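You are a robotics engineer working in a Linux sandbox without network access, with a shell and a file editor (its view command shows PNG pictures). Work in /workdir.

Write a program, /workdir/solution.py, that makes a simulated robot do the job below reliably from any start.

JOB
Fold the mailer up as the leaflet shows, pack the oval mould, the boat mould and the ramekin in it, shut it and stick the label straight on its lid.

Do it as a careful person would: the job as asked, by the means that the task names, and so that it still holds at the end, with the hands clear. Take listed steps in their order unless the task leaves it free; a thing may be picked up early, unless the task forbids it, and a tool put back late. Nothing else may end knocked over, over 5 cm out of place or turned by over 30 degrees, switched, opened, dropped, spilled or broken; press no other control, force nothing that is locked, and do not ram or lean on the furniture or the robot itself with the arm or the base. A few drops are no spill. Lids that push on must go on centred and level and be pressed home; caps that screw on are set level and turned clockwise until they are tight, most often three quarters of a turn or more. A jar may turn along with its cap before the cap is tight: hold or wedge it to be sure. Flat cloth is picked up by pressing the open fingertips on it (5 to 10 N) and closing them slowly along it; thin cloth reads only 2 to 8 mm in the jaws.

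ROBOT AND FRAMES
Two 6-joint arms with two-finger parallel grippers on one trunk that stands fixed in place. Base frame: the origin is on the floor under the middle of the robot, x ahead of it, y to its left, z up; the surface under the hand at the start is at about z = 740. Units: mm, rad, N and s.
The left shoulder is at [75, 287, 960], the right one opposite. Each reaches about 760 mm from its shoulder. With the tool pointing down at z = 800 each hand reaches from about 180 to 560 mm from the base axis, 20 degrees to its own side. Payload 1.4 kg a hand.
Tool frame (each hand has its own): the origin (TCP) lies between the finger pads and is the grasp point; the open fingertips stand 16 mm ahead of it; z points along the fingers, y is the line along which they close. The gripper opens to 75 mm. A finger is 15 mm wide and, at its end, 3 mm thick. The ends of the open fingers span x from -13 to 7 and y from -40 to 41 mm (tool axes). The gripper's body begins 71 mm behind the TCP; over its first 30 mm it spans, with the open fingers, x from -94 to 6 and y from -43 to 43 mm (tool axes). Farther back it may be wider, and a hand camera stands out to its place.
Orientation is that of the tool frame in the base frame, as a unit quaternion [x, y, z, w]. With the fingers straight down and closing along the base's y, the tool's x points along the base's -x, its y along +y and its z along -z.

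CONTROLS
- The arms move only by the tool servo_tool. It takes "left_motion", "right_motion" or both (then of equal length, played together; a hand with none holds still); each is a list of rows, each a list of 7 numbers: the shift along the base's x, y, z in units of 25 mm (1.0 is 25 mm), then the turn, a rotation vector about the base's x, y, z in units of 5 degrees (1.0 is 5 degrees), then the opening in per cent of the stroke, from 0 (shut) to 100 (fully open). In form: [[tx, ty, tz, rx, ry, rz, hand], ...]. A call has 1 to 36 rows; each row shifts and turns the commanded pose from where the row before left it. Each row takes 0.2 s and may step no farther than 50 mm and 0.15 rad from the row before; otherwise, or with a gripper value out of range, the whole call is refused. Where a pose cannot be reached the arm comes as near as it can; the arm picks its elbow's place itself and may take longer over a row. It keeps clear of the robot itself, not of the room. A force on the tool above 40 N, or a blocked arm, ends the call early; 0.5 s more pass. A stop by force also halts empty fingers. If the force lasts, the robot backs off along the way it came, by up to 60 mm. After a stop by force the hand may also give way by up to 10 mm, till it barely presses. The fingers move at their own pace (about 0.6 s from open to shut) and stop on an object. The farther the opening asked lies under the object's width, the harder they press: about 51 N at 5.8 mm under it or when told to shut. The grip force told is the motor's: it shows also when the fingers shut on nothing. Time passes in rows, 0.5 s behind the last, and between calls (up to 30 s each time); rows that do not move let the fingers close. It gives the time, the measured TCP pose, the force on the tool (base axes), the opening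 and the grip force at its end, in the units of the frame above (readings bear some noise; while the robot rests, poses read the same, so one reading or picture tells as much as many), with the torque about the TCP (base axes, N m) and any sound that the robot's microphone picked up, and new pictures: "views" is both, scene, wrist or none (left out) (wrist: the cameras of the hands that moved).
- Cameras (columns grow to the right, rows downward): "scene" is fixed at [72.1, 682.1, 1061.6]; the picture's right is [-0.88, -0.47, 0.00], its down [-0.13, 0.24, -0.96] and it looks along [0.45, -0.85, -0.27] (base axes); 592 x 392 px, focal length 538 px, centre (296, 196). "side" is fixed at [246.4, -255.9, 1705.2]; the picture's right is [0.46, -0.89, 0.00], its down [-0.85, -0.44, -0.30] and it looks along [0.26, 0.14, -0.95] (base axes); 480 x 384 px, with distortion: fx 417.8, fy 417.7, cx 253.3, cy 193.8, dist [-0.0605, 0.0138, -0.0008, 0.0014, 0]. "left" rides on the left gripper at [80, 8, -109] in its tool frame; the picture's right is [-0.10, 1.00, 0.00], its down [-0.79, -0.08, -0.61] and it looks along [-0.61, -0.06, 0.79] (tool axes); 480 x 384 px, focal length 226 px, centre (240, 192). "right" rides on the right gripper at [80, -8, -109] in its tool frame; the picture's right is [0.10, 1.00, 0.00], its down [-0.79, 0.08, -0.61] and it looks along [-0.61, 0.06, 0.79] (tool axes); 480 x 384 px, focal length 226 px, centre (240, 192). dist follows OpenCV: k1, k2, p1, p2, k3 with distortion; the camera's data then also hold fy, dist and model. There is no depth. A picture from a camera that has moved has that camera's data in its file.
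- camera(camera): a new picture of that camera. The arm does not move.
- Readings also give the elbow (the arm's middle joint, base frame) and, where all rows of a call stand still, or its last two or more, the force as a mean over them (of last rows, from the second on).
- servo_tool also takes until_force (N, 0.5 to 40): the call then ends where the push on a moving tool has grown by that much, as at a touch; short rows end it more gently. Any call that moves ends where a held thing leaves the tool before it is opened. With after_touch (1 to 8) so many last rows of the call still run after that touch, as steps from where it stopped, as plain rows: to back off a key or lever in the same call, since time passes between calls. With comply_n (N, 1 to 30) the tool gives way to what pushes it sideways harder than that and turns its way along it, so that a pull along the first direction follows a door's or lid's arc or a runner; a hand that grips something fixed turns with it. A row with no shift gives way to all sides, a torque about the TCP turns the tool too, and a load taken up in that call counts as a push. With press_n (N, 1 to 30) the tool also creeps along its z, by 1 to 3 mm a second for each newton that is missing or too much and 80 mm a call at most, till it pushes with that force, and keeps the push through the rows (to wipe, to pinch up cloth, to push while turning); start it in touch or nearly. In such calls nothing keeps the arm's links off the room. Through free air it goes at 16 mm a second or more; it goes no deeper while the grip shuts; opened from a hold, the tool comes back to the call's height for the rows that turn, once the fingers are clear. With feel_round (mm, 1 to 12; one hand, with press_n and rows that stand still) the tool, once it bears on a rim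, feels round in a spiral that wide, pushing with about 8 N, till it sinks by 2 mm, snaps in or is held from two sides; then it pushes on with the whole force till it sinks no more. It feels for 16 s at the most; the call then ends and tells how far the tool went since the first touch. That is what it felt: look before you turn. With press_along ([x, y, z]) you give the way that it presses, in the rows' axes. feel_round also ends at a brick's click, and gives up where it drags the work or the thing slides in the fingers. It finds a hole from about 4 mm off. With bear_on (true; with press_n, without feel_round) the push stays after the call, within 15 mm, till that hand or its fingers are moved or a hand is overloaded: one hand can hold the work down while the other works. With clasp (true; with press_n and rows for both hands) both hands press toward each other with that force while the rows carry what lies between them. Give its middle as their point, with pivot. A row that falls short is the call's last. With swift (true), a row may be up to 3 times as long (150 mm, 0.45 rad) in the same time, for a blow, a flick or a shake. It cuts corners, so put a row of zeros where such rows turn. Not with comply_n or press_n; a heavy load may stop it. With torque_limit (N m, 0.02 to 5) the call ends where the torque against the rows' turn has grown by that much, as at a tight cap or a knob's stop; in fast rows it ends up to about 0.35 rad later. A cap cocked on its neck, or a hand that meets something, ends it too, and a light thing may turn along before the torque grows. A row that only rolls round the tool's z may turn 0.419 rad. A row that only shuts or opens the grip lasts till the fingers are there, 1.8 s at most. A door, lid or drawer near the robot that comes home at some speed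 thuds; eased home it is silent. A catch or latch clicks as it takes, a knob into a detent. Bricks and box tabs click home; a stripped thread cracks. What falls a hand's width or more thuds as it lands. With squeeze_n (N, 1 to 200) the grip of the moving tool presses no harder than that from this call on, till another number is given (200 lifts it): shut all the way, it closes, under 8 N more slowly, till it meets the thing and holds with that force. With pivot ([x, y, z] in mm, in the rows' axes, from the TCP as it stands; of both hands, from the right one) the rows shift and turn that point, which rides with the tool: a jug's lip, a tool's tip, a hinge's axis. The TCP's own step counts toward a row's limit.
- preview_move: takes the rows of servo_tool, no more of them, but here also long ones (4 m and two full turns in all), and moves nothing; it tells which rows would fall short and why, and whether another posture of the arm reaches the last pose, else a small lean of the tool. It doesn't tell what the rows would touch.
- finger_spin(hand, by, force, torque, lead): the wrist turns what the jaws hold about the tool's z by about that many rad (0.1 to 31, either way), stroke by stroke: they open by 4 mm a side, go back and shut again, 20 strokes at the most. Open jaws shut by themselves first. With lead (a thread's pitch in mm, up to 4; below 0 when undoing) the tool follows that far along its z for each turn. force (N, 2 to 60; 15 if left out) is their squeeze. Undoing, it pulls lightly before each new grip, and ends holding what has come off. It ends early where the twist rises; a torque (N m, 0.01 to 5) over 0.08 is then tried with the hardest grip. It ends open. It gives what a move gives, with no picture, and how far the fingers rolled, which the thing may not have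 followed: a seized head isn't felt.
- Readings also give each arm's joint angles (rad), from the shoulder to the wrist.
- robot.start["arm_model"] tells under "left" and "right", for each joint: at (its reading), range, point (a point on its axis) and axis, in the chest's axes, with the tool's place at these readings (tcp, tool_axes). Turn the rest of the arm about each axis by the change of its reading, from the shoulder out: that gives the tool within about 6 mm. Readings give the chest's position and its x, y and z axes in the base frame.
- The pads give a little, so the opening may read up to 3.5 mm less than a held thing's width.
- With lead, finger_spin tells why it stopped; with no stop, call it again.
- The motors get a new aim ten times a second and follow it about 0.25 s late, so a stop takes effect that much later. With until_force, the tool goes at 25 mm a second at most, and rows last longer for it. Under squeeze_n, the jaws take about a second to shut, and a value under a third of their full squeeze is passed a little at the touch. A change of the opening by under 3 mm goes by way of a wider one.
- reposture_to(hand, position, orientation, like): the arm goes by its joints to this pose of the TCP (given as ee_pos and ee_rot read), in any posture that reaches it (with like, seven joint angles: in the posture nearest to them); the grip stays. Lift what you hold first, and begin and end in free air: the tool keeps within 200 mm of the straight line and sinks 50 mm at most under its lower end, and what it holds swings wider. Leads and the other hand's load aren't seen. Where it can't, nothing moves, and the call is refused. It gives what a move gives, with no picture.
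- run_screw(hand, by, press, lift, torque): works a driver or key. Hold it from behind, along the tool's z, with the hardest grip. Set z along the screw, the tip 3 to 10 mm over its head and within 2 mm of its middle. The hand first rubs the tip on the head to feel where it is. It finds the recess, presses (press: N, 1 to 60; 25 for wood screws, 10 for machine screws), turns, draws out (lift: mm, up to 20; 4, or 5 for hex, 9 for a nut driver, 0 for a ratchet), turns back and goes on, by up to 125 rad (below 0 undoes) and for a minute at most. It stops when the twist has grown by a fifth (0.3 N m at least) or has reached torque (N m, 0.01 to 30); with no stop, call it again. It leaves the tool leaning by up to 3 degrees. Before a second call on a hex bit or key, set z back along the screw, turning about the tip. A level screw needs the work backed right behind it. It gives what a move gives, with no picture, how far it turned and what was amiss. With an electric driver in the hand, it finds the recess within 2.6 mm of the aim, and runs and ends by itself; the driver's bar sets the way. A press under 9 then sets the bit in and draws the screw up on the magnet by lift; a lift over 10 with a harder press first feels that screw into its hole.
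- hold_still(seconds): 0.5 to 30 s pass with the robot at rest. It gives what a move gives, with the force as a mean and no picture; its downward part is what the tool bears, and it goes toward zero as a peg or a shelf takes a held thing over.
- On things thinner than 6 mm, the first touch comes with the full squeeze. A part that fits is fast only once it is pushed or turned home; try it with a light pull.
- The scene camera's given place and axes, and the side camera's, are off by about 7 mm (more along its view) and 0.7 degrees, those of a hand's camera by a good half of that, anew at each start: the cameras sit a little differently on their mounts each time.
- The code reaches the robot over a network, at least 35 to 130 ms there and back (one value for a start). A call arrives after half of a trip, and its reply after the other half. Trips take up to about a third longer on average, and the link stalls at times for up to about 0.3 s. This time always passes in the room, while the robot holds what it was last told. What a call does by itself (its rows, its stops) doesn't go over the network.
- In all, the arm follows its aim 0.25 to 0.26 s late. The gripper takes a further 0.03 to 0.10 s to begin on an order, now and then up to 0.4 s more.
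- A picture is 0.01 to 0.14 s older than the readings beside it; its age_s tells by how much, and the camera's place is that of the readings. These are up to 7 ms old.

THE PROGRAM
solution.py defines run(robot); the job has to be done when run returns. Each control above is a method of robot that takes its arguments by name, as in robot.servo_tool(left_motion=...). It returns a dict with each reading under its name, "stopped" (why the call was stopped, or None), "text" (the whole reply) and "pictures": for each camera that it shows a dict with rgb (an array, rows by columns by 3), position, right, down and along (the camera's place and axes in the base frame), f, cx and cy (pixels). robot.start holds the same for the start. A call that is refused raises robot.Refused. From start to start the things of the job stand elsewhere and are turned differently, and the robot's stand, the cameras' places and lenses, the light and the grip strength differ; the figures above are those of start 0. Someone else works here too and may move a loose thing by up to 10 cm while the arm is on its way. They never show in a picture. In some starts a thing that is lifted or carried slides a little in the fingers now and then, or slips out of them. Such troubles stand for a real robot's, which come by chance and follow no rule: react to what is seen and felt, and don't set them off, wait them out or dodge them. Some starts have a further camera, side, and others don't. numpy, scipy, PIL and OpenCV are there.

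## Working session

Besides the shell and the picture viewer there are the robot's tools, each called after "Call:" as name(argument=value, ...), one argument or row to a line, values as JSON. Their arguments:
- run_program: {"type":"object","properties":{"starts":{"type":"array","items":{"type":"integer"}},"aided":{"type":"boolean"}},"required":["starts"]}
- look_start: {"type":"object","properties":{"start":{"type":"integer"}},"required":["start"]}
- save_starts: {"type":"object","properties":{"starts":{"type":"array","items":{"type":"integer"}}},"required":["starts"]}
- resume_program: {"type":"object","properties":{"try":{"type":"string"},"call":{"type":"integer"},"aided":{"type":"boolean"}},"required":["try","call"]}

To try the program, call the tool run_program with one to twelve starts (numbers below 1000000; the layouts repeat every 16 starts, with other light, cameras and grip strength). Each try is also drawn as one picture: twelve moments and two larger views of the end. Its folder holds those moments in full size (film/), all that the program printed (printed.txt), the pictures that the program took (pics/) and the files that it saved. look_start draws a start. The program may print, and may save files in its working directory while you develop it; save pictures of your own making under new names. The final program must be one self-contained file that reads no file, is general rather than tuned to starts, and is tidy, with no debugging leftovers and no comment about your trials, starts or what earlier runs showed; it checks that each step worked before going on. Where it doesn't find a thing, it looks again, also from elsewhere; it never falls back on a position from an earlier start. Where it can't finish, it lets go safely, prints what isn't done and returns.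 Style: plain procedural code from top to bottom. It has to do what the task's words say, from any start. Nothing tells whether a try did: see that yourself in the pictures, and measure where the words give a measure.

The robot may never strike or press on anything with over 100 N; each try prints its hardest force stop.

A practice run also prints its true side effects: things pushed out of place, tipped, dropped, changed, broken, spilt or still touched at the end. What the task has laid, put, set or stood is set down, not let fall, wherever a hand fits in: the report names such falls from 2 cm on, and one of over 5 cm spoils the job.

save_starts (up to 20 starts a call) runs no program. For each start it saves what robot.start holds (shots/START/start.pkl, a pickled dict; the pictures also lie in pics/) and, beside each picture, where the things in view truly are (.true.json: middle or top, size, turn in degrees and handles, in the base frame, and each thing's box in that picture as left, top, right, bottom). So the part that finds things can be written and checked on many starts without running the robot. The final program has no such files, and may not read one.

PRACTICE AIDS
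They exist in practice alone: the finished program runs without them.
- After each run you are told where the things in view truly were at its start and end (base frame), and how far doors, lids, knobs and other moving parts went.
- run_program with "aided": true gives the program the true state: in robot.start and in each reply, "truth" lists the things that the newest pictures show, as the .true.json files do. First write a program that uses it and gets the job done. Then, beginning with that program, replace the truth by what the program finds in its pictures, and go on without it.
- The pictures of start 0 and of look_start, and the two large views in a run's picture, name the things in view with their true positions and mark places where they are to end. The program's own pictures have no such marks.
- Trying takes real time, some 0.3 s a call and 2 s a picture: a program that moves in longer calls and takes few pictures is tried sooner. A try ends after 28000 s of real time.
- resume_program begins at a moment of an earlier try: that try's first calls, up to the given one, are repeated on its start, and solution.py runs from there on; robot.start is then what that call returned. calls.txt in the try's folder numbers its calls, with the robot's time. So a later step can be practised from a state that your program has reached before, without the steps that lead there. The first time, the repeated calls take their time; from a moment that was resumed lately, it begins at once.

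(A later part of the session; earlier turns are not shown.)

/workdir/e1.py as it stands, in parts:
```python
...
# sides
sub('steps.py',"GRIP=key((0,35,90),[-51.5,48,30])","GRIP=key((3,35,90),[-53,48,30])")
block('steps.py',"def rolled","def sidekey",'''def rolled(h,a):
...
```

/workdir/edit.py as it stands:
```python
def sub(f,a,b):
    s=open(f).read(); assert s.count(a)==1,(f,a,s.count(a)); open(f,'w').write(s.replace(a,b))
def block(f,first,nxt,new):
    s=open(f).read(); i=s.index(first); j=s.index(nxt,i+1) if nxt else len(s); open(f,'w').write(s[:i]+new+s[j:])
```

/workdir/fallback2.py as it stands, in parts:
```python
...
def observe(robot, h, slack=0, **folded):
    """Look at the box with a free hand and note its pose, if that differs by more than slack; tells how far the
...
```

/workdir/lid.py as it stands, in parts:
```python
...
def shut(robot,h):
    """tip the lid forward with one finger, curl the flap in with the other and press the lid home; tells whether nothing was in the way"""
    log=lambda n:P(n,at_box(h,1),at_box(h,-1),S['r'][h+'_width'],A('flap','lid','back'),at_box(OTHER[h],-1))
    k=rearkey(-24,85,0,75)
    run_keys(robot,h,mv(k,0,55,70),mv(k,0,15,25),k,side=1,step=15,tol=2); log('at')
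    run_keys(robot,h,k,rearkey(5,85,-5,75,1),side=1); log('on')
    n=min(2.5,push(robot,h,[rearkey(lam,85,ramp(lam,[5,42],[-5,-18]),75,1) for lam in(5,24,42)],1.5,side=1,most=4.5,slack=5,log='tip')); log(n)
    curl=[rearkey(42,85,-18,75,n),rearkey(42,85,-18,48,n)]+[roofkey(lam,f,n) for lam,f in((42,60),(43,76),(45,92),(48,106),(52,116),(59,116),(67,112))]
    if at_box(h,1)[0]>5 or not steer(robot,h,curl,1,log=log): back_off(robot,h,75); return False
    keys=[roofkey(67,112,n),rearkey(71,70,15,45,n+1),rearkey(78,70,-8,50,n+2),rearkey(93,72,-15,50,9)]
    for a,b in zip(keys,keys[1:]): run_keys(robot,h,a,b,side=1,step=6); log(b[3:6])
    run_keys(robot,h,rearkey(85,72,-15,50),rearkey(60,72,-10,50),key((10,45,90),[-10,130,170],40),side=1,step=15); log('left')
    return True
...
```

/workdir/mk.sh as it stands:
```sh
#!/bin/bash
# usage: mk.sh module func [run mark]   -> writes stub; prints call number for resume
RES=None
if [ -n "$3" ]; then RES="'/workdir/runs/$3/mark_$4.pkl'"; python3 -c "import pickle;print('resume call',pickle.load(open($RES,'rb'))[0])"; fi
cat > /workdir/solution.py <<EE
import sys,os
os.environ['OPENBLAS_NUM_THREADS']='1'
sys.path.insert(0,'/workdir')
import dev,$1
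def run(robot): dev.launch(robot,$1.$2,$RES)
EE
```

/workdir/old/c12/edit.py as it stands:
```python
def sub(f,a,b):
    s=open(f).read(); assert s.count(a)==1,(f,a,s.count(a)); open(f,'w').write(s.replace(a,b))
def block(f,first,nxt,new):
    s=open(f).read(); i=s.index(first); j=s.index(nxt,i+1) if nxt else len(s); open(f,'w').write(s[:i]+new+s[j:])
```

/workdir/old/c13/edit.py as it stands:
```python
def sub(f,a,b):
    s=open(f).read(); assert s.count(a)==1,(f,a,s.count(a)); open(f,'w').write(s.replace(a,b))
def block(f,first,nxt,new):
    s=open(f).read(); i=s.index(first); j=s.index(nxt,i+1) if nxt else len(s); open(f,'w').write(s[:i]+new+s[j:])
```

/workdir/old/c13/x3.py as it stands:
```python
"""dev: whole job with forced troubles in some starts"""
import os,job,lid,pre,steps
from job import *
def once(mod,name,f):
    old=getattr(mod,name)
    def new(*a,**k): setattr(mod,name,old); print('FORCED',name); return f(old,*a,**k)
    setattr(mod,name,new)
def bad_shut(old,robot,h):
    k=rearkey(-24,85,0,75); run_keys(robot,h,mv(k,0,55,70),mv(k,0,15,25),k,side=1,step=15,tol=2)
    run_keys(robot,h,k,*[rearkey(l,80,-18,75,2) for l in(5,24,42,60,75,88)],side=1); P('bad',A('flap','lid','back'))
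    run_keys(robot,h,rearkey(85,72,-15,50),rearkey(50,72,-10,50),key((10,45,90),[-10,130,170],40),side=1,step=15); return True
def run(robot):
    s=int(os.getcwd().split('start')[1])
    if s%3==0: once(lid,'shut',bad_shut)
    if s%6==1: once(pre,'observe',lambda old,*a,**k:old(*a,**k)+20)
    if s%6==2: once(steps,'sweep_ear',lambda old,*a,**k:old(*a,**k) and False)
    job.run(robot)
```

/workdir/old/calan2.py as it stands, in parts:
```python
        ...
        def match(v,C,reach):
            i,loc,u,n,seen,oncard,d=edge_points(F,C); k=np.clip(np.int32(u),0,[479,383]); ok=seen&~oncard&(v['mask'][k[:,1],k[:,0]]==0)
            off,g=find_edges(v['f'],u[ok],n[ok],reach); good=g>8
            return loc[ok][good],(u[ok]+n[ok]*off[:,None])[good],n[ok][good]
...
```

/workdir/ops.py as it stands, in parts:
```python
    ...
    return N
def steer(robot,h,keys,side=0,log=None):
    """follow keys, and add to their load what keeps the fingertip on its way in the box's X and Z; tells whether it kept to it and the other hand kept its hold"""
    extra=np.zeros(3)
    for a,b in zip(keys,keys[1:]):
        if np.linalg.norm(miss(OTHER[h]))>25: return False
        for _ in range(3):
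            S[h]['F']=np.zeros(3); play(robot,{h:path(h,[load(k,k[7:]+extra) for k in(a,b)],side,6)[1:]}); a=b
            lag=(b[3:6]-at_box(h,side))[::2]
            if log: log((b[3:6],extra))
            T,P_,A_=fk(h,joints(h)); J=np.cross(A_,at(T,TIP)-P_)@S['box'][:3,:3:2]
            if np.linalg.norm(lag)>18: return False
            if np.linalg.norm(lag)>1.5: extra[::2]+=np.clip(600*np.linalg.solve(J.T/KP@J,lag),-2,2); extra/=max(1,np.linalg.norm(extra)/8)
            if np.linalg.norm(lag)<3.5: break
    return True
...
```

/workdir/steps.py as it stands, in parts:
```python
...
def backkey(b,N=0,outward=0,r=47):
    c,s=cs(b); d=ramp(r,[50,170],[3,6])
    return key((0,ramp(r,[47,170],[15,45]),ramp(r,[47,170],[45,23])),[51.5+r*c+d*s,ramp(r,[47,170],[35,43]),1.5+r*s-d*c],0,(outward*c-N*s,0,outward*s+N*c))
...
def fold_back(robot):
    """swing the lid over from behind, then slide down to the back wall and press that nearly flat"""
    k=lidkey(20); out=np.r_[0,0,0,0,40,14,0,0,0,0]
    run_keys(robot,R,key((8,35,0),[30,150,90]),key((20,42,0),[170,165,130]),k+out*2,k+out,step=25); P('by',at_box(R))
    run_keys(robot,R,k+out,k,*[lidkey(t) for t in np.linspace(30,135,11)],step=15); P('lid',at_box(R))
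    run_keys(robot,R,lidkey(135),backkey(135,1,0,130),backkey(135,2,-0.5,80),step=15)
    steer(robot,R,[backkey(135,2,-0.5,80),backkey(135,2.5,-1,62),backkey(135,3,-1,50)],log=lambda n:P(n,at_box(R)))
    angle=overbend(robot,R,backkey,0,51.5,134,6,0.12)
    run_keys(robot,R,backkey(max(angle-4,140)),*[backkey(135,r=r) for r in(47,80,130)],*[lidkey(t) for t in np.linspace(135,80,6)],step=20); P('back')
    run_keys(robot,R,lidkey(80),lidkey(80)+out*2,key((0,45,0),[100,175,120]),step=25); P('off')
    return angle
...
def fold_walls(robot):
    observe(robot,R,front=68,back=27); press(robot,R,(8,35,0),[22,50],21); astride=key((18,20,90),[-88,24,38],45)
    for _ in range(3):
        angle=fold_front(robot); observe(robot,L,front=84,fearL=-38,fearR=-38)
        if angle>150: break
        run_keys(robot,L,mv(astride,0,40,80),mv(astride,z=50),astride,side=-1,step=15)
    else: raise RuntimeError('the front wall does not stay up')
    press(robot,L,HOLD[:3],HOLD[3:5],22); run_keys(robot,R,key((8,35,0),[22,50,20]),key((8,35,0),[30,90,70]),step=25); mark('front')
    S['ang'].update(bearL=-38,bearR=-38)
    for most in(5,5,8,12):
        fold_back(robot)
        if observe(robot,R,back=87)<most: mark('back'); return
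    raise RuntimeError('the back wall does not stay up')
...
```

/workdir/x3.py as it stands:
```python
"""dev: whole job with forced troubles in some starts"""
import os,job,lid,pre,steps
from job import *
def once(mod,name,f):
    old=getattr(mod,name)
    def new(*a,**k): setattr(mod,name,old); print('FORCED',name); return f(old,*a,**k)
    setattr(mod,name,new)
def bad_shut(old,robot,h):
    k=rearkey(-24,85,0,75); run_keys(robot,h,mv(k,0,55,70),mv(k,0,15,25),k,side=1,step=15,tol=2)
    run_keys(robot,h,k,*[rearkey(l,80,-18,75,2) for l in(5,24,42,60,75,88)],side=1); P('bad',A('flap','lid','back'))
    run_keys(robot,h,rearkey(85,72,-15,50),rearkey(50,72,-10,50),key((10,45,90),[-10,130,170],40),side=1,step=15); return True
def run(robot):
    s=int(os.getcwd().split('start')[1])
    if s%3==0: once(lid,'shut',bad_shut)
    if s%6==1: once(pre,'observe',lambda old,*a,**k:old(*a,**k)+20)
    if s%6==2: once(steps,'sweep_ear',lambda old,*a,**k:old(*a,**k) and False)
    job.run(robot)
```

```bash
cd /workdir && python3 - <<'E'
import glob,re,numpy as np
for f in sorted(glob.glob('runs/1[01][0458]_start*/out.txt')):
    o=[]
    for l in open(f):
        m=re.match(r'\d+ \(array\(\[(.*?)\]\), array\(\[(.*?)\]\)\) \[(.*?)\]',l)
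        if 'MARK back' in l: break
        if m:
            a=np.array(eval(m[1])); b=np.array(m[3].split(),float); o.append(round(np.hypot(*(a-b)[::2])))
    print(f[5:17].replace('_start','/').rstrip('/o'),*o,end=' | ')
E
```

```text
100/19 | 104/44 8 1 2 | 104/45 8 2 2 | 104/46 6 4 3 3 | 104/47 4 2 4 3 | 104/48 9 6 2 3 | 104/49 5 4 3 5 5 5 | 104/50 10 1 2 | 104/51 12 3 2 | 104/52 12 5 3 3 | 104/53 16 1 3 | 104/54 10 4 1 2 | 104/55 7 2 2 | 108/68 8 3 3 | 108/69 9 2 3 | 108/70 12 5 2 2 | 108/71 13 4 3 3 | 108/72 8 3 4 4 4 | 108/73 7 4 2 0 | 108/74 12 4 4 4 4 4 | 108/75 12 5 1 4 4 4 | 108/76 9 4 2 2 | 108/77 10 3 2 | 108/78 3 4 5 5 | 108/79 5 3 2 | 110/80 7 4 3 4 4 4 | 110/81 3 5 6 5 | 110/82 6 2 2 | 110/83 12 7 2 3 | 110/84 8 2 3 | 110/85 14 5 3 4 3 | 110/86 15 4 2 2 | 110/87 11 1 4 3 | 110/88 11 7 3 5 4 4 | 110/89 7 3 4 3 | 110/90 9 3 5 6 5 | 110/91 9 4 1 6 6 5 | 114/101 10 8 2 3 | 114/104 12 7 3 3 | 114/105 10 4 1 3 | 114/106 11 5 3 4 4 4 | 114/107 14 2 4 5 4 | 114/108 7 4 3 2 | 114/109 11 5 2 1 | 114/92 10 8 1 3 | 114/93 6 5 4 1 | 114/96 8 5 1 4 | 115/101 | 
```

```bash
cd /workdir && python3 - <<'E'
from edit import sub
sub('ops.py',"def steer(robot,h,keys,side=0,log=None):","def steer(robot,h,keys,side,most,log=None):")
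sub('ops.py',"if np.linalg.norm(lag)>18: return False","if np.linalg.norm(lag)>most: return False")
sub('steps.py',"backkey(135,3,-1,50)],log=","backkey(135,3,-1,50)],0,40,log=")
sub('lid.py',"steer(robot,h,curl,1,log=log)","steer(robot,h,curl,1,18,log=log)")
sub('steps.py',"""    for most in(5,5,8,12):
        fold_back(robot)
        if observe(robot,R,back=87)<most: mark('back'); return""","""    for least in(154,152,150,147):
        angle=fold_back(robot)
        if observe(robot,R,back=87)<8 and angle>least: mark('back'); return""")
E
grep -n "steer(" *.py | grep -v -E "^(final|fallback)" | cut -c1-80
cat > t53.py <<'E'
import glob,re,sys,collections,numpy as np
D=collections.defaultdict(list)
for f in sorted(sum((glob.glob('runs/%s_start*/out.txt'%r) for r in sys.argv[1:]),[])):
    mark='start'; n=collections.Counter(); rs=[]; lags=[]
    for l in open(f):
        w=l.split()
        if len(w)<2: continue
        V=[np.array(x.replace(',',' ').split(),float) for x in re.findall(r'\[([-\d., e+]+)\]',l)]
        n[w[1]]+=1
        if w[1]=='MARK':
            for k in('creep','more','felt','pinch','rolled','spy','grip','top','near'):
                if n[k]: D['n '+k+' '+w[2]].append(n[k])
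            if rs: D['rmax '+w[2]].append(max(rs)); D['rmin '+w[2]].append(min(rs))
            if lags: D['lag '+w[2]].append(max(lags))
            mark=w[2]; n.clear(); rs=[]; lags=[]
        if w[1]=='more': rs.append(int(w[4]))
        if w[1].startswith('(array') and mark=='flap': lags.append(np.hypot(*(V[0]-V[2])[::2]))
        if w[1]=='ear': D['ear'+w[2]+' after '+mark].append(np.hypot(*(V[0]-V[1])[:2]))
        if w[1]=='obs':
            D['share'].append(float(w[3])*100)
            for k,v in re.findall(r' (\w+)=(-?\d+)',l): D['seen '+k+' after '+mark].append(int(v))
        if w[1]=='packed': D['packed after '+mark].append(float(w[2])*100)
        if w[1]=='spy': D['spy'].append(float(w[2])*100)
        if w[1]=='pick': D['pick'+w[2]].append(float(w[3])*100)
out=[]
for k,v in D.items():
    v=np.sort(v).round().astype(int)
    if len(v)>5 and (v[-1]-v[0]>6 or k[0]!='s') and v[-1]>v[0]: out.append(f'{k}: {v[0]},{v[1]}..{int(np.median(v))}..{v[-2]},{v[-1]}')
print(' | '.join(out))
E
python3 t53.py 108 110 114
```

```text
e1.py:3:sub('ops.py',"def spot(name",'''def steer(robot,h,keys,side=0,log=None):
e1.py:28:    steer(robot,h,[rearkey(42,85,-18,75,n),rearkey(42,85,-18,48,n)]+[ro
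e1.py:98: "run_keys(robot,R,lidkey(135),backkey(135,130,1),backkey(135,80,2),ste
e2.py:75:    steer(robot,R,[backkey(135,2,-0.5,80),backkey(135,2.5,-1,62),backke
lid.py:73:    if at_box(h,1)[0]>5 or not steer(robot,h,curl,1,18,log=log): back_
ops.py:57:def steer(robot,h,keys,side,most,log=None):
steps.py:38:    steer(robot,R,[backkey(135,2,-0.5,80),backkey(135,2.5,-1,62),bac
spy: 30,32..89..99,99 | pick35: 48,48..84..98,99 | pick0: 0,0..83..99,99 | n spy clear: 1,1..2..2,2 | share: 42,43..67..90,90 | seen back after straight: 18,19..24..27,28 | seen front after _prefold: 66,66..72..84,86 | seen back after _prefold: 16,20..25..27,28 | seen fearL after _prefold: -48,-45..-41..-38,-37 | seen fearR after _prefold: -43,-43..-37..-33,-33 | n more front: 7,9..12..16,17 | rmax front: 43,46..48..53,57 | rmin front: 39,41..44..47,48 | seen back after front: 88,89..91..94,95 | n more back: 8,8..9..12,13 | rmax back: 49,52..56..59,60 | rmin back: 47,48..53..55,56 | seen front after _fold_walls: 80,80..88..90,91 | seen back after _fold_walls: 87,87..89..94,94 | ear90 after _fold_walls: 4,5..7..22,26 | ear165 after _fold_walls: 2,3..6..9,9 | ear90 after bearR: 2,2..6..9,10 | ear165 after bearR: 4,4..5..9,10 | ear90 after bearL: 3,4..10..13,13 | ear155 after bearL: 0,1..2..4,4 | ear90 after fearR: 5,6..8..11,11 | ear155 after fearR: 1,2..3..8,8 | seen outerR after sideL: 12,28..30..31,31 | n rolled raisedR: 1,1..1..1,2 | packed after _fold_sides: 56,56..64..71,71 | n spy oval: 1,1..1..3,3 | packed after oval: 43,47..62..74,78 | n spy boat: 1,1..1..2,2 | packed after boat: 59,59..80..93,95 | n spy ramekin: 1,1..1..2,2 | n creep wingL: 7,7..8..8,9 | n creep wingR: 7,7..8..8,9 | n felt strip: 1,1..1..2,2 | seen lid after flap: 40,60..88..89,89 | seen flap after flap: -60,-60..90..90,91 |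 seen wingL after flap: -60,-55..91..91,91 | seen back after flap: 65,65..83..86,87 | lag shut: 6,7..10..12,12 | n near clear: 1,1..3..6,7 | n near oval: 1,1..2..3,4 | n near boat: 1,1..2..4,6 | n near ramekin: 1,1..1..4,5
```

```bash
cd /workdir && cat pre.py begin.py
```

```text
from begin import *
def rubkey(t,N,steep):
    """the fingertip that lifts the blank's front edge by friction, raised by t about the back crease"""
    c,s=cs(t); return key((steep,12,90),[51.5-160*c,24,160*s-0.5],75,(N*c+1.2*s,0,1.2*c-N*s))
def liftkey(t):
    """the same fingertip once the edge rests on its pad"""
    x,z=under(51.5,160,t,18,ramp(t,[35,60],[16,24])); c,s=cs(t); N=ramp(t,[35,50],[3.5,1.2])
    return key((18,20,90),[x,24,z],ramp(t,[40,60],[75,30]),(N*c,0,0.3*N*s))
def heldkey(t,w):
    c,s=cs(t); return key((18,20,90),[39.8-103*c,24,33+103*s],w)
PIN=key((-17,50,60),[92,-24,3])
def unpin(robot): run_keys(robot,R,mv(PIN,z=12),key((0,42,70),[105,90,70]),key((5,40,90),[60,150,130]),step=20)
def touch_edge(robot,k,N):
    """set the fingertip on the table before the front edge and slide it up against the edge"""
    run_keys(robot,L,mv(k,-7,0,25),mv(k,-7,0,8),side=-1,step=10,tol=1.5)
    run_keys(robot,L,mv(k,-7,0,8),load(mv(k,-7),(0,0,-4)),side=-1,step=4)
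    run_keys(robot,L,load(mv(k,-7),(0,0,-4)),load(k,(N+1,0,-3)),side=-1,step=2,still=2)
def lift_base(robot,N):
    """raise the blank's front half about the back crease; tells whether the fingers then hold the front wall"""
    steep=np.clip((S['box'][0,3]-318)/1.8,4,18); k=free(rubkey(0,0,steep)); log=lambda n:P(n,at_box(L,-1),W())
    travel(robot,L,kpose(L,mv(k,-3,0,70),-1)[0],75); travel(robot,R,kpose(R,mv(PIN,z=55))[0],0); press(robot,R,PIN[:3],PIN[3:5],21)
    touch_edge(robot,k,N); run_keys(robot,L,*[rubkey(t,N,steep) for t in(0,2,4,8,16,25)],side=-1,step=6); log('up')
    run_keys(robot,L,*[rubkey(t,n,steep) for t,n in((25,N),(16,N),(9,N-1))],mv(k,-7,0,22),side=-1,step=6)
    touch_edge(robot,k,N-1); log('touch'); run_keys(robot,L,*[rubkey(t,N,steep) for t in(0,2,4,8,14,20)],liftkey(35),side=-1,step=6); log('on')
    run_keys(robot,L,*[liftkey(t) for t in np.linspace(35,62,6)],heldkey(66,25),heldkey(66,10),heldkey(66,0),side=-1,step=10,still=3); P('pinch',at_box(L,-1),S['r']['left_width'],W())
    unpin(robot); return on_card(L)
def prefold(robot):
    """bend the front wall up by lifting the base with it and laying the base down again"""
    for N in(5 if S['first'][0,3]<S['edge']+100 else 6.5,6.5,8,7,8):
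        straighten(robot); mark('straight')
        if lift_base(robot,N): break
        travel(robot,R,rest(R))
    else: raise RuntimeError('the front edge cannot be lifted')
    for _ in range(3):
        run_keys(robot,L,*[mv(heldkey(t,0),ramp(t,[0,20,57,66],[-7,-12,-12,0])) for t in np.linspace(66,0,8)],side=-1,step=12); P('down',at_box(L,-1),W())
        if observe(robot,R,front=68,back=27)<14: break
        travel(robot,R,kpose(R,mv(PIN,z=55))[0],0); press(robot,R,PIN[:3],PIN[3:5],21)
        run_keys(robot,L,*[heldkey(t,0) for t in np.linspace(0,66,8)],side=-1,step=12); P('again',at_box(L,-1),W()); unpin(robot)
    else: raise RuntimeError('the back wall stays flat')
    carry(robot,L,S['work']); mark('pre')
from pack import *
from seen import *
LOOKOUTS=[(R,480,-340),(L,450,230),(R,520,-200),(L,500,60),(R,400,-420),(L,330,280)]
def find_things(views):
    """tells whether the table, the label and the moulds all show in these pictures"""
    table=find_table(views); label=next((B for B in map(find_label,sorted(views,key=lambda v:v['C'][1,3])) if B is not None),None)
    if table is None or label is None: return False
    S.update(table=table,label=label,bare=bare_map(views,S['box']),moulds={})
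    for name in list(MOULDS)[::-1]:
        share,B=max((find_mould(v,name) for v in views),key=lambda f:f[0]); print('found',name,share)
        if share<0.4: return False
        S['moulds'][name]=B
    return True
def survey(robot):
    """look round till all things are found"""
    S['ang']={}
    for k,(h,x,y) in enumerate(LOOKOUTS):
        az=np.degrees(np.arctan2(y-300*SIDE[h],x-60))
        go(robot,h,raised(rest(h),40),gaze(h,az,10,0,[x,y,TABLE],380),step=40,rstep=0.13); S['views'].append(look(robot,h)); go(robot,h,rest(h),step=40,rstep=0.13)
        if k%2 and find_things(S['views']): return
    raise RuntimeError('not all things are to be seen')
def choose_places():
    """where the blank is first bent and where it is folded: clear of the neighbour, the feeder and the leaflet"""
    y=max(np.clip(at(S['table'],[100,495,0])[1],-45,0),S['label'][1,3]+325); edge=S['edge']=at(S['table'],[0,-S['table'][1,3],0])[0]
    x=np.clip(322,edge+122,edge+134) if edge<232 else np.clip(np.clip(368,edge+36,edge+84),322,390)
    S['first']=planar(x,max(y,-15),0); S['work']=planar(min(edge+155,max(edge+142,362),390),y,0); print('table',S['table'][:2,3],'first',S['first'][:2,3])
def blend(A_,B,t): return planar(*(A_[:2,3]*(1-t)+B[:2,3]*t),heading(A_)*(1-t)+heading(B)*t)
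def clear_way(robot):
    """put aside the moulds that lie on the blank or in its way"""
    poses=[blend(a,b,t) for a,b in((S['box'],S['first']),(S['first'],planar(395,S['work'][1,3],0))) for t in np.linspace(0,1,7)]
    for name in list(MOULDS)[::-1]:
        h=SEATS[name][0]
        for _ in range(4):
            if swept(at(S['moulds'][name],mould_points(name)),poses).min()>(1 if _ else 10): break
            spy(robot,h,name); park(robot,h,name,poses)
    S['wanted']=None
def see_blank(robot,h):
    B=S['box']; az=np.degrees(np.arctan2(B[1,3]-300*SIDE[h],B[0,3]-60))
    for tilt,dist in((20,260),(10,330)):
        travel(robot,h,gaze(h,az,tilt,0,at(B,[20,30*SIDE[h],0]),dist),0); v=look(robot,h)
        if measure_blank(v,B): S['box']=flatten(v['C']@inv(v['seen'])); return
    raise RuntimeError('the blank is not in sight')
def drag_hold(h,poses):
    """the hand's lean and a spot on the blank at which it has room in all these poses of the blank"""
    holds=[(att,[x,y*SIDE[h],THICK]) for x,y in((0,115),(32,115),(150,100)) for att in((5,22,45),(-5,22,80))]
    return max(holds,key=lambda hold:min(20,margin(h,[lean(h,*hold[0],at(B,hold[1])+[0,0,z]) for B in poses for z in(0,60)],0)))
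def drag(robot,goal,F=10):
    """slide the flat blank under the fingertips of both hands"""
    start=S['box']; holds={h:drag_hold(h,[start,goal]) for h in HANDS}; spots={h:holds[h][1] for h in HANDS}
    T=lambda h,B,z=0:lean(h,*holds[h][0],at(B,spots[h])+[0,0,z])
    for h in HANDS: travel(robot,h,T(h,start,60),0)
    play(robot,{h:track(h,[T(h,start,10)]) for h in HANDS}); settle(robot,HANDS,2)
    play(robot,{h:track(h,[T(h,start)],step=5,still=0)+[(T(h,start),0,np.array([0,0,-F]))]*2 for h in HANDS})
    way={h:at(goal,spots[h])-at(start,spots[h]) for h in HANDS}; pull={h:way[h]/(np.linalg.norm(way[h])+3)*0.45*F for h in HANDS}
    steps=np.linspace(0,1,int(max(map(np.linalg.norm,way.values()))/10)+2)[1:]
    for _ in range(4):
        play(robot,{h:[(T(h,blend(start,goal,t)),0,pull[h]-[0,0,F]) for t in[*steps,1]] for h in HANDS}); steps=[1]; lag={h:-miss(h)*[1,1,0] for h in HANDS}; print('drag',*lag.values(),*pull.values())
        if max(map(np.linalg.norm,lag.values()))<2.5: break
        for h in HANDS: pull[h]=pull[h]+np.clip(0.7*lag[h]/yielding(h,tip(h),lag[h]/np.linalg.norm(lag[h])),-3,3)
    play(robot,{h:track(h,[T(h,goal),T(h,goal,60)],step=15) for h in HANDS}); S['box']=goal
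def straighten(robot):
    see_blank(robot,L)
    for beyond in(1.15,1.3,1.6,2,2):
        d=inv(S['first'])@S['box']; print('blank',d[:2,3],round(heading(d),1))
        if abs(d[0,3])<7 and abs(d[1,3])<12 and abs(heading(d))<4: return
        travel(robot,L,rest(L)); drag(robot,blend(S['box'],S['first'],beyond)); travel(robot,R,rest(R)); see_blank(robot,L)
def gauge():
    if dev.R[0].known: S['G']=S['box']@inv(true_box())
def prepare(robot):
    calibrate(robot); survey(robot); choose_places(); gauge(); mark('cal')
    clear_way(robot); mark('clear')
```

```bash
cd /workdir && python3 - <<'E'
from edit import sub,block
block('x3.py','    if s%3==0: once','    job.run','''    if s%6==0: once(steps,'steer',lambda old,*a,**k:False)
    if s%6==1: once(steps,'fold_back',lambda old,*a,**k:old(*a,**k)*0)
    if s%6==2: once(lid,'shut',bad_shut)
''')
E
./mk.sh x3 run
```

```text
(no output)
```

Call:
run_program(
  starts=[110,111,112,113,114,115,116,117,118,119,120,121],
  aided=true,
)

```text
start 110: the program ran to its end; ended at 1442 s after 768 calls; force stops 0; side effects: none; picture: runs/116_start110/film.png
truly, at the start (base frame, mm): mailer middle [436.0, -7.0, 741.0], turned -84.0 degrees; oval mould middle [444.0, -297.0, 749.0], turned -34.0 degrees; mailer inside top [440.0, -7.0, 743.0], turned -84.0 degrees; boat mould middle [524.0, 210.0, 748.0], turned -6.0 degrees; ramekin middle [393.0, 255.0, 751.0], turned 132.0 degrees; label middle [542.0, -271.0, 815.0], turned -78.0 degrees; mailer left inner wall middle [419.0, 174.0, 741.0], turned to -0.0 degrees (shut 90.0, open 0.0); mailer left wall top middle [422.0, 142.0, 741.0], turned to -0.0 degrees (shut 90.0, open 0.0); mailer left front ear middle [347.0, 92.0, 741.0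], turned to -0.0 degrees (shut 90.0, open 0.0); mailer left outer wall middle [425.0, 110.0, 741.0], turned to -0.0 degrees (shut 90.0, open 0.0); mailer left back ear middle [504.0, 108.0, 741.0], turned to 0.0 degrees (shut 90.0, open 0.0); mailer right front ear middle [368.0, -121.0, 741.0], turned to -0.0 degrees (shut 90.0, open 0.0); mailer front wall middle [356.0, -15.0, 741.0], turned to 0.0 degrees (shut 90.0, open 0.0); plain silver cup middle [368.0, 400.0, 753.0], turned -128.0 degrees; mailer right outer wall middle [447.0, -124.0, 741.0], turned to -0.0 degrees (shut 90.0, open 0.0); mailer right wall top middle [450.0, -156.0, 741.0], turned to -0.0 degrees (shut 90.0, open 0.0)
truly, at the end (base frame, mm): mailer middle [385.0, 49.0, 741.0], turned -87.0 degrees; oval mould middle [384.0, 90.0, 752.0], turned -80.0 degrees; mailer inside top [389.0, 49.0, 743.0], turned -87.0 degrees; boat mould middle [386.0, -1.0, 751.0], turned 81.0 degrees; ramekin middle [400.0, 39.0, 754.0], turned -34.0 degrees; label middle [385.0, 28.0, 799.0], turned -87.0 degrees; mailer left wall top middle [381.0, 134.0, 799.0], turned to 94.1 degrees (shut 90.0, open 0.0); mailer left front ear middle [349.0, 132.0, 771.0], turned to 89.4 degrees (shut 90.0, open 0.0); mailer left outer wall middle [381.0, 137.0, 771.0], turned to 89.6 degrees (shut 90.0, open 0.0); mailer left lid wing middle [382.0, 125.0, 776.0], turned to 92.1 degrees (shut 90.0, open 0.0); mailer left inner wall middle [381.0, 130.0, 771.0], turned to 85.2 degrees (shut 90.0, open 0.0); mailer left back ear middle [409.0, 135.0, 769.0], turned to 89.5 degrees (shut 90.0, open 0.0); mailer lid middle [386.0, 49.0, 797.0], turned to 91.3 degrees (shut 90.0, open 0.0); mailer right wall top middle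 [390.0, -37.0, 799.0], turned to 93.2 degrees (shut 90.0, open 0.0); mailer front wall middle [332.0, 46.0, 770.0], turned to 85.0 degrees (shut 90.0, open 0.0); mailer tuck flap middle [337.0, 46.0, 769.0], turned to 88.2 degrees (shut 90.0, open 0.0)
truly, parts that move: mailer left inner wall turns from 90 (shut) to 0 (open) degrees: -0 at the start, -0.1 to 109.6 on the way, 85.2 at the end; mailer left wall top turns from 90 (shut) to 0 (open) degrees: -0 at the start, -0 to 98.5 on the way, 94.1 at the end; mailer left front ear turns from 90 (shut) to 0 (open) degrees: -0 at the start, -78.9 to 164.9 on the way, 89.4 at the end; mailer left outer wall turns from 90 (shut) to 0 (open) degrees: -0 at the start, -0.2 to 90.4 on the way, 89.6 at the end; mailer left back ear turns from 90 (shut) to 0 (open) degrees: 0 at the start, -49.4 to 168 on the way, 89.5 at the end; mailer right front ear turns from 90 (shut) to 0 (open) degrees: -0 at the start, -78.9 to 165 on the way, 89.4 at the end; mailer front wall turns from 90 (shut) to 0 (open) degrees: 0 at the start, 0 to 161.7 on the way, 85 at the end; mailer right outer wall turns from 90 (shut) to 0 (open) degrees: -0 at the start, -0 to 90.4 on the way, 89.5 at the end

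start 111: the program ran to its end; ended at 1256 s after 713 calls; force stops 0; side effects: none; picture: runs/116_start111/film.png
truly, at the start (base frame, mm): mailer middle [325.0, -41.0, 741.0], turned -57.0 degrees; oval mould middle [366.0, -331.0, 749.0], turned 49.0 degrees; mailer inside top [329.0, -39.0, 743.0], turned -57.0 degrees; boat mould middle [436.0, 140.0, 751.0], turned -15.0 degrees; ramekin middle [321.0, 251.0, 751.0], turned 89.0 degrees; label middle [450.0, -294.0, 815.0], turned -83.0 degrees; mailer left back ear middle [333.0, 92.0, 741.0], turned to 0.0 degrees (shut 90.0, open 0.0); mailer right front ear middle [318.0, -174.0, 742.0], turned to -0.0 degrees (shut 90.0, open 0.0); mailer right wall top middle [408.0, -166.0, 741.0], turned to -0.0 degrees (shut 90.0, open 0.0); mailer right outer wall middle [390.0, -139.0, 741.0], turned to -0.0 degrees (shut 90.0, open 0.0); mailer left wall top middle [243.0, 84.0, 741.0], turned to 0.0 degrees (shut 90.0, open 0.0); mailer right inner wall middle [425.0, -192.0, 741.0], turned to -0.0 degrees (shut 90.0, open 0.0); mailer left outer wall middle [261.0, 57.0, 741.0], turned to 0.0 degrees (shut 90.0, open 0.0); mailer left lid wing middle [405.0, 129.0, 741.0], turned to -0.0 degrees (shut 90.0, open 0.0); mailer left inner wall middle [226.0, 111.0, 741.0], turned to 0.0 degrees (shut 90.0, open 0.0); label feeder middle [495.0, -289.0, 777.0], turned -83.0 degrees
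truly, at the end (base frame, mm): mailer middle [409.0, 35.0, 741.0], turned -88.0 degrees; oval mould middle [415.0, 78.0, 752.0], turned 102.0 degrees; mailer inside top [413.0, 36.0, 743.0], turned -88.0 degrees; boat mould middle [410.0, -13.0, 751.0], turned 82.0 degrees; ramekin middle [423.0, 27.0, 754.0], turned 1.0 degrees; label middle [406.0, 15.0, 799.0], turned -88.0 degrees; mailer left wall top middle [406.0, 121.0, 799.0], turned to 94.2 degrees (shut 90.0, open 0.0); mailer left front ear middle [375.0, 119.0, 771.0], turned to 89.4 degrees (shut 90.0, open 0.0); mailer left outer wall middle [406.0, 124.0, 771.0], turned to 89.5 degrees (shut 90.0, open 0.0); mailer left lid wing middle [407.0, 112.0, 776.0], turned to 92.1 degrees (shut 90.0, open 0.0); mailer left inner wall middle [406.0, 117.0, 771.0], turned to 85.1 degrees (shut 90.0, open 0.0); mailer left back ear middle [434.0, 122.0, 769.0], turned to 89.5 degrees (shut 90.0, open 0.0); fluted gold cup middle [344.0, 350.0, 753.0], turned -128.0 degrees; label feeder middle [495.0, -289.0, 777.0], turned -83.0 degrees; plain silver cup middle [268.0, 350.0, 753.0], turned -128.0 degrees; mailer right wall top middle [413.0, -50.0, 799.0], turned to 93.0 degrees (shut 90.0, open 0.0)
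truly, parts that move: mailer left back ear turns from 90 (shut) to 0 (open) degrees: 0 at the start, -53.8 to 172 on the way, 89.5 at the end; mailer right front ear turns from 90 (shut) to 0 (open) degrees: -0 at the start, -78.2 to 164.7 on the way, 89.4 at the end; mailer right wall top turns from 90 (shut) to 0 (open) degrees: -0 at the start, -0 to 99.2 on the way, 93 at the end; mailer right outer wall turns from 90 (shut) to 0 (open) degrees: -0 at the start, -0 to 90.4 on the way, 89.5 at the end; mailer left wall top turns from 90 (shut) to 0 (open) degrees: 0 at the start, 0 to 98.2 on the way, 94.2 at the end; mailer right inner wall turns from 90 (shut) to 0 (open) degrees: -0 at the start, -0.1 to 109.7 on the way, 86.3 at the end; mailer left outer wall turns from 90 (shut) to 0 (open) degrees: 0 at the start, -0.2 to 90.4 on the way, 89.5 at the end; mailer left lid wing turns from 90 (shut) to 0 (open) degrees: -0 at the start, -0 to 172 on the way, 92.1 at the end

start 112: the program ran to its end; ended at 1215 s after 702 calls; force stops 1, the hardest at 40 N; side effects: none; picture: runs/116_start112/film.png
truly, at the start (base frame, mm): mailer middle [385.0, -49.0, 741.0], turned -116.0 degrees; oval mould middle [408.0, -349.0, 749.0], turned 83.0 degrees; mailer inside top [389.0, -50.0, 743.0], turned -116.0 degrees; boat mould middle [366.0, 231.0, 748.0], turned 139.0 degrees; ramekin middle [589.0, 131.0, 751.0], turned 111.0 degrees; label middle [522.0, -366.0, 815.0], turned -82.0 degrees; mailer right wall top middle [319.0, -183.0, 741.0], turned to -0.0 degrees (shut 90.0, open 0.0); mailer right inner wall middle [305.0, -211.0, 741.0], turned to -0.0 degrees (shut 90.0, open 0.0); mailer right outer wall middle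 [333.0, -154.0, 741.0], turned to -0.0 degrees (shut 90.0, open 0.0); mailer right back ear middle [408.0, -180.0, 741.0], turned to 0.0 degrees (shut 90.0, open 0.0); mailer right front ear middle [267.0, -110.0, 741.0], turned to -0.0 degrees (shut 90.0, open 0.0); mailer right lid wing middle [485.0, -208.0, 741.0], turned to 0.0 degrees (shut 90.0, open 0.0); mailer back wall middle [457.0, -85.0, 741.0], turned to -0.0 degrees (shut 90.0, open 0.0); mailer front wall middle [313.0, -13.0, 741.0], turned to 0.0 degrees (shut 90.0, open 0.0); mailer left front ear middle [362.0, 83.0, 741.0], turned to -0.0 degrees (shut 90.0, open 0.0); mailer lid middle [528.0, -120.0, 741.0], turned to -0.0 degrees (shut 90.0, open 0.0)
truly, at the end (base frame, mm): mailer middle [379.0, -7.0, 741.0], turned -91.0 degrees; oval mould middle [386.0, 37.0, 752.0], turned 100.0 degrees; mailer inside top [383.0, -7.0, 743.0], turned -91.0 degrees; ramekin middle [393.0, -15.0, 754.0], turned -54.0 degrees; label middle [379.0, -25.0, 799.0], turned -91.0 degrees; mailer right wall top middle [379.0, -92.0, 799.0], turned to 93.4 degrees (shut 90.0, open 0.0); mailer left wall top middle [380.0, 79.0, 799.0], turned to 94.3 degrees (shut 90.0, open 0.0); mailer right front ear middle [347.0, -91.0, 771.0], turned to 89.4 degrees (shut 90.0, open 0.0); mailer right outer wall middle [379.0, -95.0, 771.0], turned to 89.5 degrees (shut 90.0, open 0.0); mailer left front ear middle [349.0, 79.0, 771.0], turned to 89.4 degrees (shut 90.0, open 0.0); plain silver cup middle [318.0, 350.0, 753.0], turned -128.0 degrees; mailer right inner wall middle [379.0, -88.0, 771.0], turned to 85.9 degrees (shut 90.0, open 0.0); mailer right lid wing middle [380.0, -82.0, 776.0], turned to 93.1 degrees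 (shut 90.0, open 0.0); mailer left outer wall middle [380.0, 82.0, 771.0], turned to 89.5 degrees (shut 90.0, open 0.0); mailer left lid wing middle [381.0, 70.0, 776.0], turned to 92.3 degrees (shut 90.0, open 0.0); mailer left inner wall middle [380.0, 75.0, 771.0], turned to 85.0 degrees (shut 90.0, open 0.0)
truly, parts that move: mailer right wall top turns from 90 (shut) to 0 (open) degrees: -0 at the start, -0 to 98.8 on the way, 93.4 at the end; mailer right inner wall turns from 90 (shut) to 0 (open) degrees: -0 at the start, -0 to 109.3 on the way, 85.9 at the end; mailer right outer wall turns from 90 (shut) to 0 (open) degrees: -0 at the start, -0 to 90.2 on the way, 89.5 at the end; mailer right back ear turns from 90 (shut) to 0 (open) degrees: 0 at the start, -72.2 to 172 on the way, 89.5 at the end; mailer right front ear turns from 90 (shut) to 0 (open) degrees: -0 at the start, -78.9 to 164.6 on the way, 89.4 at the end; mailer right lid wing turns from 90 (shut) to 0 (open) degrees: 0 at the start, 0 to 172 on the way, 93.1 at the end; mailer back wall turns from 90 (shut) to 0 (open) degrees: -0 at the start, -0 to 161.8 on the way, 91.3 at the end; mailer front wall turns from 90 (shut) to 0 (open) degrees: 0 at the start, 0 to 161.6 on the way, 85 at the end

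start 113: the program ran to its end; ended at 1334 s after 766 calls; force stops 1, the hardest at 40 N; side effects: none; picture: runs/116_start113/film.png
truly, at the start (base frame, mm): mailer middle [446.0, -3.0, 741.0], turned -92.0 degrees; oval mould middle [504.0, -376.0, 749.0], turned -16.0 degrees; mailer inside top [450.0, -3.0, 743.0], turned -92.0 degrees; boat mould middle [445.0, 265.0, 748.0], turned 95.0 degrees; ramekin middle [641.0, 185.0, 751.0], turned 122.0 degrees; label middle [591.0, -348.0, 815.0], turned -102.0 degrees; mailer left front ear middle [371.0, 107.0, 741.0], turned to -0.0 degrees (shut 90.0, open 0.0); mailer front wall middle [366.0, 0.0, 741.0], turned to 0.0 degrees (shut 90.0, open 0.0); mailer left outer wall middle [450.0, 115.0, 741.0], turned to -0.0 degrees (shut 90.0, open 0.0); mailer left wall top middle [451.0, 147.0, 741.0], turned to -0.0 degrees (shut 90.0, open 0.0); mailer left inner wall middle [452.0, 178.0, 741.0], turned to -0.0 degrees (shut 90.0, open 0.0); mailer right front ear middle [364.0, -108.0, 741.0], turned to -0.0 degrees (shut 90.0, open 0.0); mailer left back ear middle [529.0, 102.0, 741.0], turned to 0.0 degrees (shut 90.0, open 0.0); mailer right inner wall middle [441.0, -184.0, 741.0], turned to -0.0 degrees (shut 90.0, open 0.0); mailer right wall top middle [442.0, -153.0, 741.0], turned to -0.0 degrees (shut 90.0, open 0.0); mailer back wall middle [527.0, -6.0, 741.0], turned to -0.0 degrees (shut 90.0, open 0.0)
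truly, at the end (base frame, mm): mailer middle [403.0, -14.0, 741.0], turned -85.0 degrees; oval mould middle [409.0, 31.0, 752.0], turned 100.0 degrees; mailer inside top [407.0, -13.0, 743.0], turned -85.0 degrees; boat mould middle [413.0, -65.0, 751.0], turned 92.0 degrees; ramekin middle [418.0, -22.0, 754.0], turned 3.0 degrees; label middle [404.0, -32.0, 799.0], turned -85.0 degrees; mailer right wall top middle [410.0, -99.0, 800.0], turned to 90.4 degrees (shut 90.0, open 0.0); mailer right front ear middle [379.0, -101.0, 771.0], turned to 89.4 degrees (shut 90.0, open 0.0); mailer right outer wall middle [411.0, -102.0, 771.0], turned to 89.5 degrees (shut 90.0, open 0.0); mailer right inner wall middle [410.0, -95.0, 771.0], turned to 88.9 degrees (shut 90.0, open 0.0); mailer right lid wing middle [412.0, -89.0, 776.0], turned to 91.9 degrees (shut 90.0, open 0.0); mailer right back ear middle [439.0, -96.0, 769.0], turned to 89.4 degrees (shut 90.0, open 0.0); mailer left wall top middle [397.0, 71.0, 799.0], turned to 94.3 degrees (shut 90.0, open 0.0); plain silver cup middle [418.0, 350.0, 753.0], turned -128.0 degrees; mailer left front ear middle [365.0, 69.0, 771.0], turned to 89.4 degrees (shut 90.0, open 0.0); mailer left outer wall middle [396.0, 75.0, 771.0], turned to 89.5 degrees (shut 90.0, open 0.0)
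truly, parts that move: mailer left front ear turns from 90 (shut) to 0 (open) degrees: -0 at the start, -78 to 165.4 on the way, 89.4 at the end; mailer front wall turns from 90 (shut) to 0 (open) degrees: 0 at the start, 0 to 161.1 on the way, 85.2 at the end; mailer left outer wall turns from 90 (shut) to 0 (open) degrees: -0 at the start, -0.2 to 90.5 on the way, 89.5 at the end; mailer left wall top turns from 90 (shut) to 0 (open) degrees: -0 at the start, -0 to 98.5 on the way, 94.3 at the end; mailer left inner wall turns from 90 (shut) to 0 (open) degrees: -0 at the start, -0.1 to 108.3 on the way, 85 at the end; mailer right front ear turns from 90 (shut) to 0 (open) degrees: -0 at the start, -78 to 164.6 on the way, 89.4 at the end; mailer left back ear turns from 90 (shut) to 0 (open) degrees: 0 at the start, -37.1 to 172 on the way, 89.4 at the end; mailer right inner wall turns from 90 (shut) to 0 (open) degrees: -0 at the start, -0 to 108.4 on the way, 88.9 at the end

start 114: the program ran to its end; ended at 1267 s after 717 calls; force stops 0; side effects: none; picture: runs/116_start114/film.png
truly, at the start (base frame, mm): mailer middle [351.0, 76.0, 741.0], turned -111.0 degrees; oval mould middle [383.0, -329.0, 749.0], turned -145.0 degrees; mailer inside top [355.0, 75.0, 743.0], turned -111.0 degrees; boat mould middle [555.0, 209.0, 748.0], turned -34.0 degrees; ramekin middle [365.0, 321.0, 751.0], turned 77.0 degrees; label middle [483.0, -357.0, 815.0], turned -72.0 degrees; mailer front wall middle [276.0, 105.0, 741.0], turned to 0.0 degrees (shut 90.0, open 0.0); mailer left front ear middle [315.0, 205.0, 741.0], turned to -0.0 degrees (shut 90.0, open 0.0); mailer left outer wall middle [393.0, 186.0, 741.0], turned to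 -0.0 degrees (shut 90.0, open 0.0); mailer right inner wall middle [287.0, -93.0, 741.0], turned to -0.0 degrees (shut 90.0, open 0.0); mailer left wall top middle [404.0, 216.0, 741.0], turned to -0.0 degrees (shut 90.0, open 0.0); mailer right wall top middle [298.0, -64.0, 741.0], turned to -0.0 degrees (shut 90.0, open 0.0); mailer back wall middle [426.0, 48.0, 741.0], turned to -0.0 degrees (shut 90.0, open 0.0); mailer right front ear middle [239.0, 4.0, 741.0], turned to -0.0 degrees (shut 90.0, open 0.0); mailer left back ear middle [463.0, 149.0, 741.0], turned to 0.0 degrees (shut 90.0, open 0.0); mailer right outer wall middle [309.0, -34.0, 741.0], turned to -0.0 degrees (shut 90.0, open 0.0)
truly, at the end (base frame, mm): mailer middle [411.0, -7.0, 741.0], turned -91.0 degrees; oval mould middle [419.0, 34.0, 752.0], turned -84.0 degrees; mailer inside top [415.0, -8.0, 743.0], turned -91.0 degrees; boat mould middle [413.0, -59.0, 751.0], turned -103.0 degrees; ramekin middle [425.0, -18.0, 754.0], turned -17.0 degrees; label middle [407.0, -33.0, 800.0], turned -91.0 degrees; mailer left wall top middle [413.0, 78.0, 799.0], turned to 94.1 degrees (shut 90.0, open 0.0); mailer right wall top middle [410.0, -93.0, 799.0], turned to 93.2 degrees (shut 90.0, open 0.0); mailer left front ear middle [382.0, 78.0, 771.0], turned to 89.4 degrees (shut 90.0, open 0.0); mailer right front ear middle [378.0, -92.0, 771.0], turned to 89.4 degrees (shut 90.0, open 0.0); mailer left outer wall middle [413.0, 81.0, 771.0], turned to 89.5 degrees (shut 90.0, open 0.0); mailer left lid wing middle [414.0, 69.0, 776.0], turned to 91.8 degrees (shut 90.0, open 0.0); mailer left inner wall middle [413.0, 74.0, 771.0], turned to 85.2 degrees (shut 90.0, open 0.0); mailer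 right outer wall middle [410.0, -96.0, 771.0], turned to 89.5 degrees (shut 90.0, open 0.0); mailer right inner wall middle [410.0, -89.0, 771.0], turned to 86.1 degrees (shut 90.0, open 0.0); mailer right lid wing middle [411.0, -84.0, 776.0], turned to 92.1 degrees (shut 90.0, open 0.0)
truly, parts that move: mailer front wall turns from 90 (shut) to 0 (open) degrees: 0 at the start, 0 to 161.6 on the way, 85 at the end; mailer left front ear turns from 90 (shut) to 0 (open) degrees: -0 at the start, -78.9 to 164.6 on the way, 89.4 at the end; mailer left outer wall turns from 90 (shut) to 0 (open) degrees: -0 at the start, -0.2 to 90.4 on the way, 89.5 at the end; mailer right inner wall turns from 90 (shut) to 0 (open) degrees: -0 at the start, -0.1 to 110.2 on the way, 86.1 at the end; mailer left wall top turns from 90 (shut) to 0 (open) degrees: -0 at the start, -0 to 98.9 on the way, 94.1 at the end; mailer right wall top turns from 90 (shut) to 0 (open) degrees: -0 at the start, -0 to 98.1 on the way, 93.2 at the end; mailer back wall turns from 90 (shut) to 0 (open) degrees: -0 at the start, -0 to 162 on the way, 91.3 at the end; mailer right front ear turns from 90 (shut) to 0 (open) degrees: -0 at the start, -78.9 to 165 on the way, 89.4 at the end

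start 115: the program ran to its end; ended at 1278 s after 698 calls; force stops 1, the hardest at 40 N; side effects: none; picture: runs/116_start115/film.png
truly, at the start (base frame, mm): mailer middle [403.0, -59.0, 741.0], turned -123.0 degrees; oval mould middle [344.0, -502.0, 749.0], turned 21.0 degrees; mailer inside top [406.0, -61.0, 743.0], turned -123.0 degrees; boat mould middle [375.0, 155.0, 748.0], turned -144.0 degrees; ramekin middle [597.0, 59.0, 751.0], turned 32.0 degrees; label middle [503.0, -471.0, 815.0], turned -82.0 degrees; mailer right inner wall middle [304.0, -210.0, 741.0], turned to -0.0 degrees (shut 90.0, open 0.0); mailer right wall top middle [321.0, -184.0, 741.0], turned to -0.0 degrees (shut 90.0, open 0.0); mailer front wall middle [336.0, -15.0, 741.0], turned to 0.0 degrees (shut 90.0, open 0.0); mailer right outer wall middle [339.0, -157.0, 741.0], turned to -0.0 degrees (shut 90.0, open 0.0); mailer right back ear middle [410.0, -192.0, 741.0], turned to 0.0 degrees (shut 90.0, open 0.0); mailer left front ear middle [396.0, 74.0, 741.0], turned to -0.0 degrees (shut 90.0, open 0.0); mailer right front ear middle [278.0, -105.0, 741.0], turned to -0.0 degrees (shut 90.0, open 0.0); mailer right lid wing middle [483.0, -228.0, 741.0], turned to 0.0 degrees (shut 90.0, open 0.0); mailer left outer wall middle [467.0, 40.0, 741.0], turned to -0.0 degrees (shut 90.0, open 0.0); plain silver cup middle [318.0, 250.0, 753.0], turned -128.0 degrees
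truly, at the end (base frame, mm): mailer middle [382.0, -43.0, 741.0], turned -93.0 degrees; oval mould middle [386.0, -2.0, 752.0], turned 89.0 degrees; mailer inside top [386.0, -44.0, 743.0], turned -93.0 degrees; boat mould middle [380.0, -93.0, 751.0], turned -100.0 degrees; ramekin middle [395.0, -54.0, 754.0], turned -92.0 degrees; label middle [380.0, -69.0, 799.0], turned -95.0 degrees; mailer right wall top middle [378.0, -128.0, 799.0], turned to 93.6 degrees (shut 90.0, open 0.0); plain silver cup middle [318.0, 250.0, 753.0], turned -128.0 degrees; fluted gold cup middle [394.0, 250.0, 753.0], turned -128.0 degrees; mailer right front ear middle [346.0, -127.0, 771.0], turned to 89.4 degrees (shut 90.0, open 0.0); mailer right outer wall middle [377.0, -132.0, 771.0], turned to 89.5 degrees (shut 90.0, open 0.0); plain silver cup middle [318.0, 325.0, 753.0], turned -141.0 degrees; mailer right lid wing middle [379.0, -119.0, 776.0], turned to 93.2 degrees (shut 90.0, open 0.0); mailer right inner wall middle [378.0, -125.0, 771.0], turned to 85.6 degrees (shut 90.0, open 0.0); fluted gold cup middle [394.0, 325.0, 753.0], turned -141.0 degrees; mailer right back ear middle [406.0, -130.0, 769.0], turned to 89.5 degrees (shut 90.0, open 0.0)
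truly, parts that move: mailer right inner wall turns from 90 (shut) to 0 (open) degrees: -0 at the start, -0.1 to 106.6 on the way, 85.6 at the end; mailer right wall top turns from 90 (shut) to 0 (open) degrees: -0 at the start, -0 to 99 on the way, 93.6 at the end; mailer front wall turns from 90 (shut) to 0 (open) degrees: 0 at the start, 0 to 161.2 on the way, 85.1 at the end; mailer right outer wall turns from 90 (shut) to 0 (open) degrees: -0 at the start, -0 to 90.4 on the way, 89.5 at the end; mailer right back ear turns from 90 (shut) to 0 (open) degrees: 0 at the start, -72.8 to 172 on the way, 89.5 at the end; mailer left front ear turns from 90 (shut) to 0 (open) degrees: -0 at the start, -78 to 164.8 on the way, 89.4 at the end; mailer right front ear turns from 90 (shut) to 0 (open) degrees: -0 at the start, -78 to 164.4 on the way, 89.4 at the end; mailer right lid wing turns from 90 (shut) to 0 (open) degrees: 0 at the start, -0.2 to 172 on the way, 93.2 at the end

start 116: the program ran to its end; ended at 1402 s after 786 calls; force stops 0; side effects: none; picture: runs/116_start116/film.png
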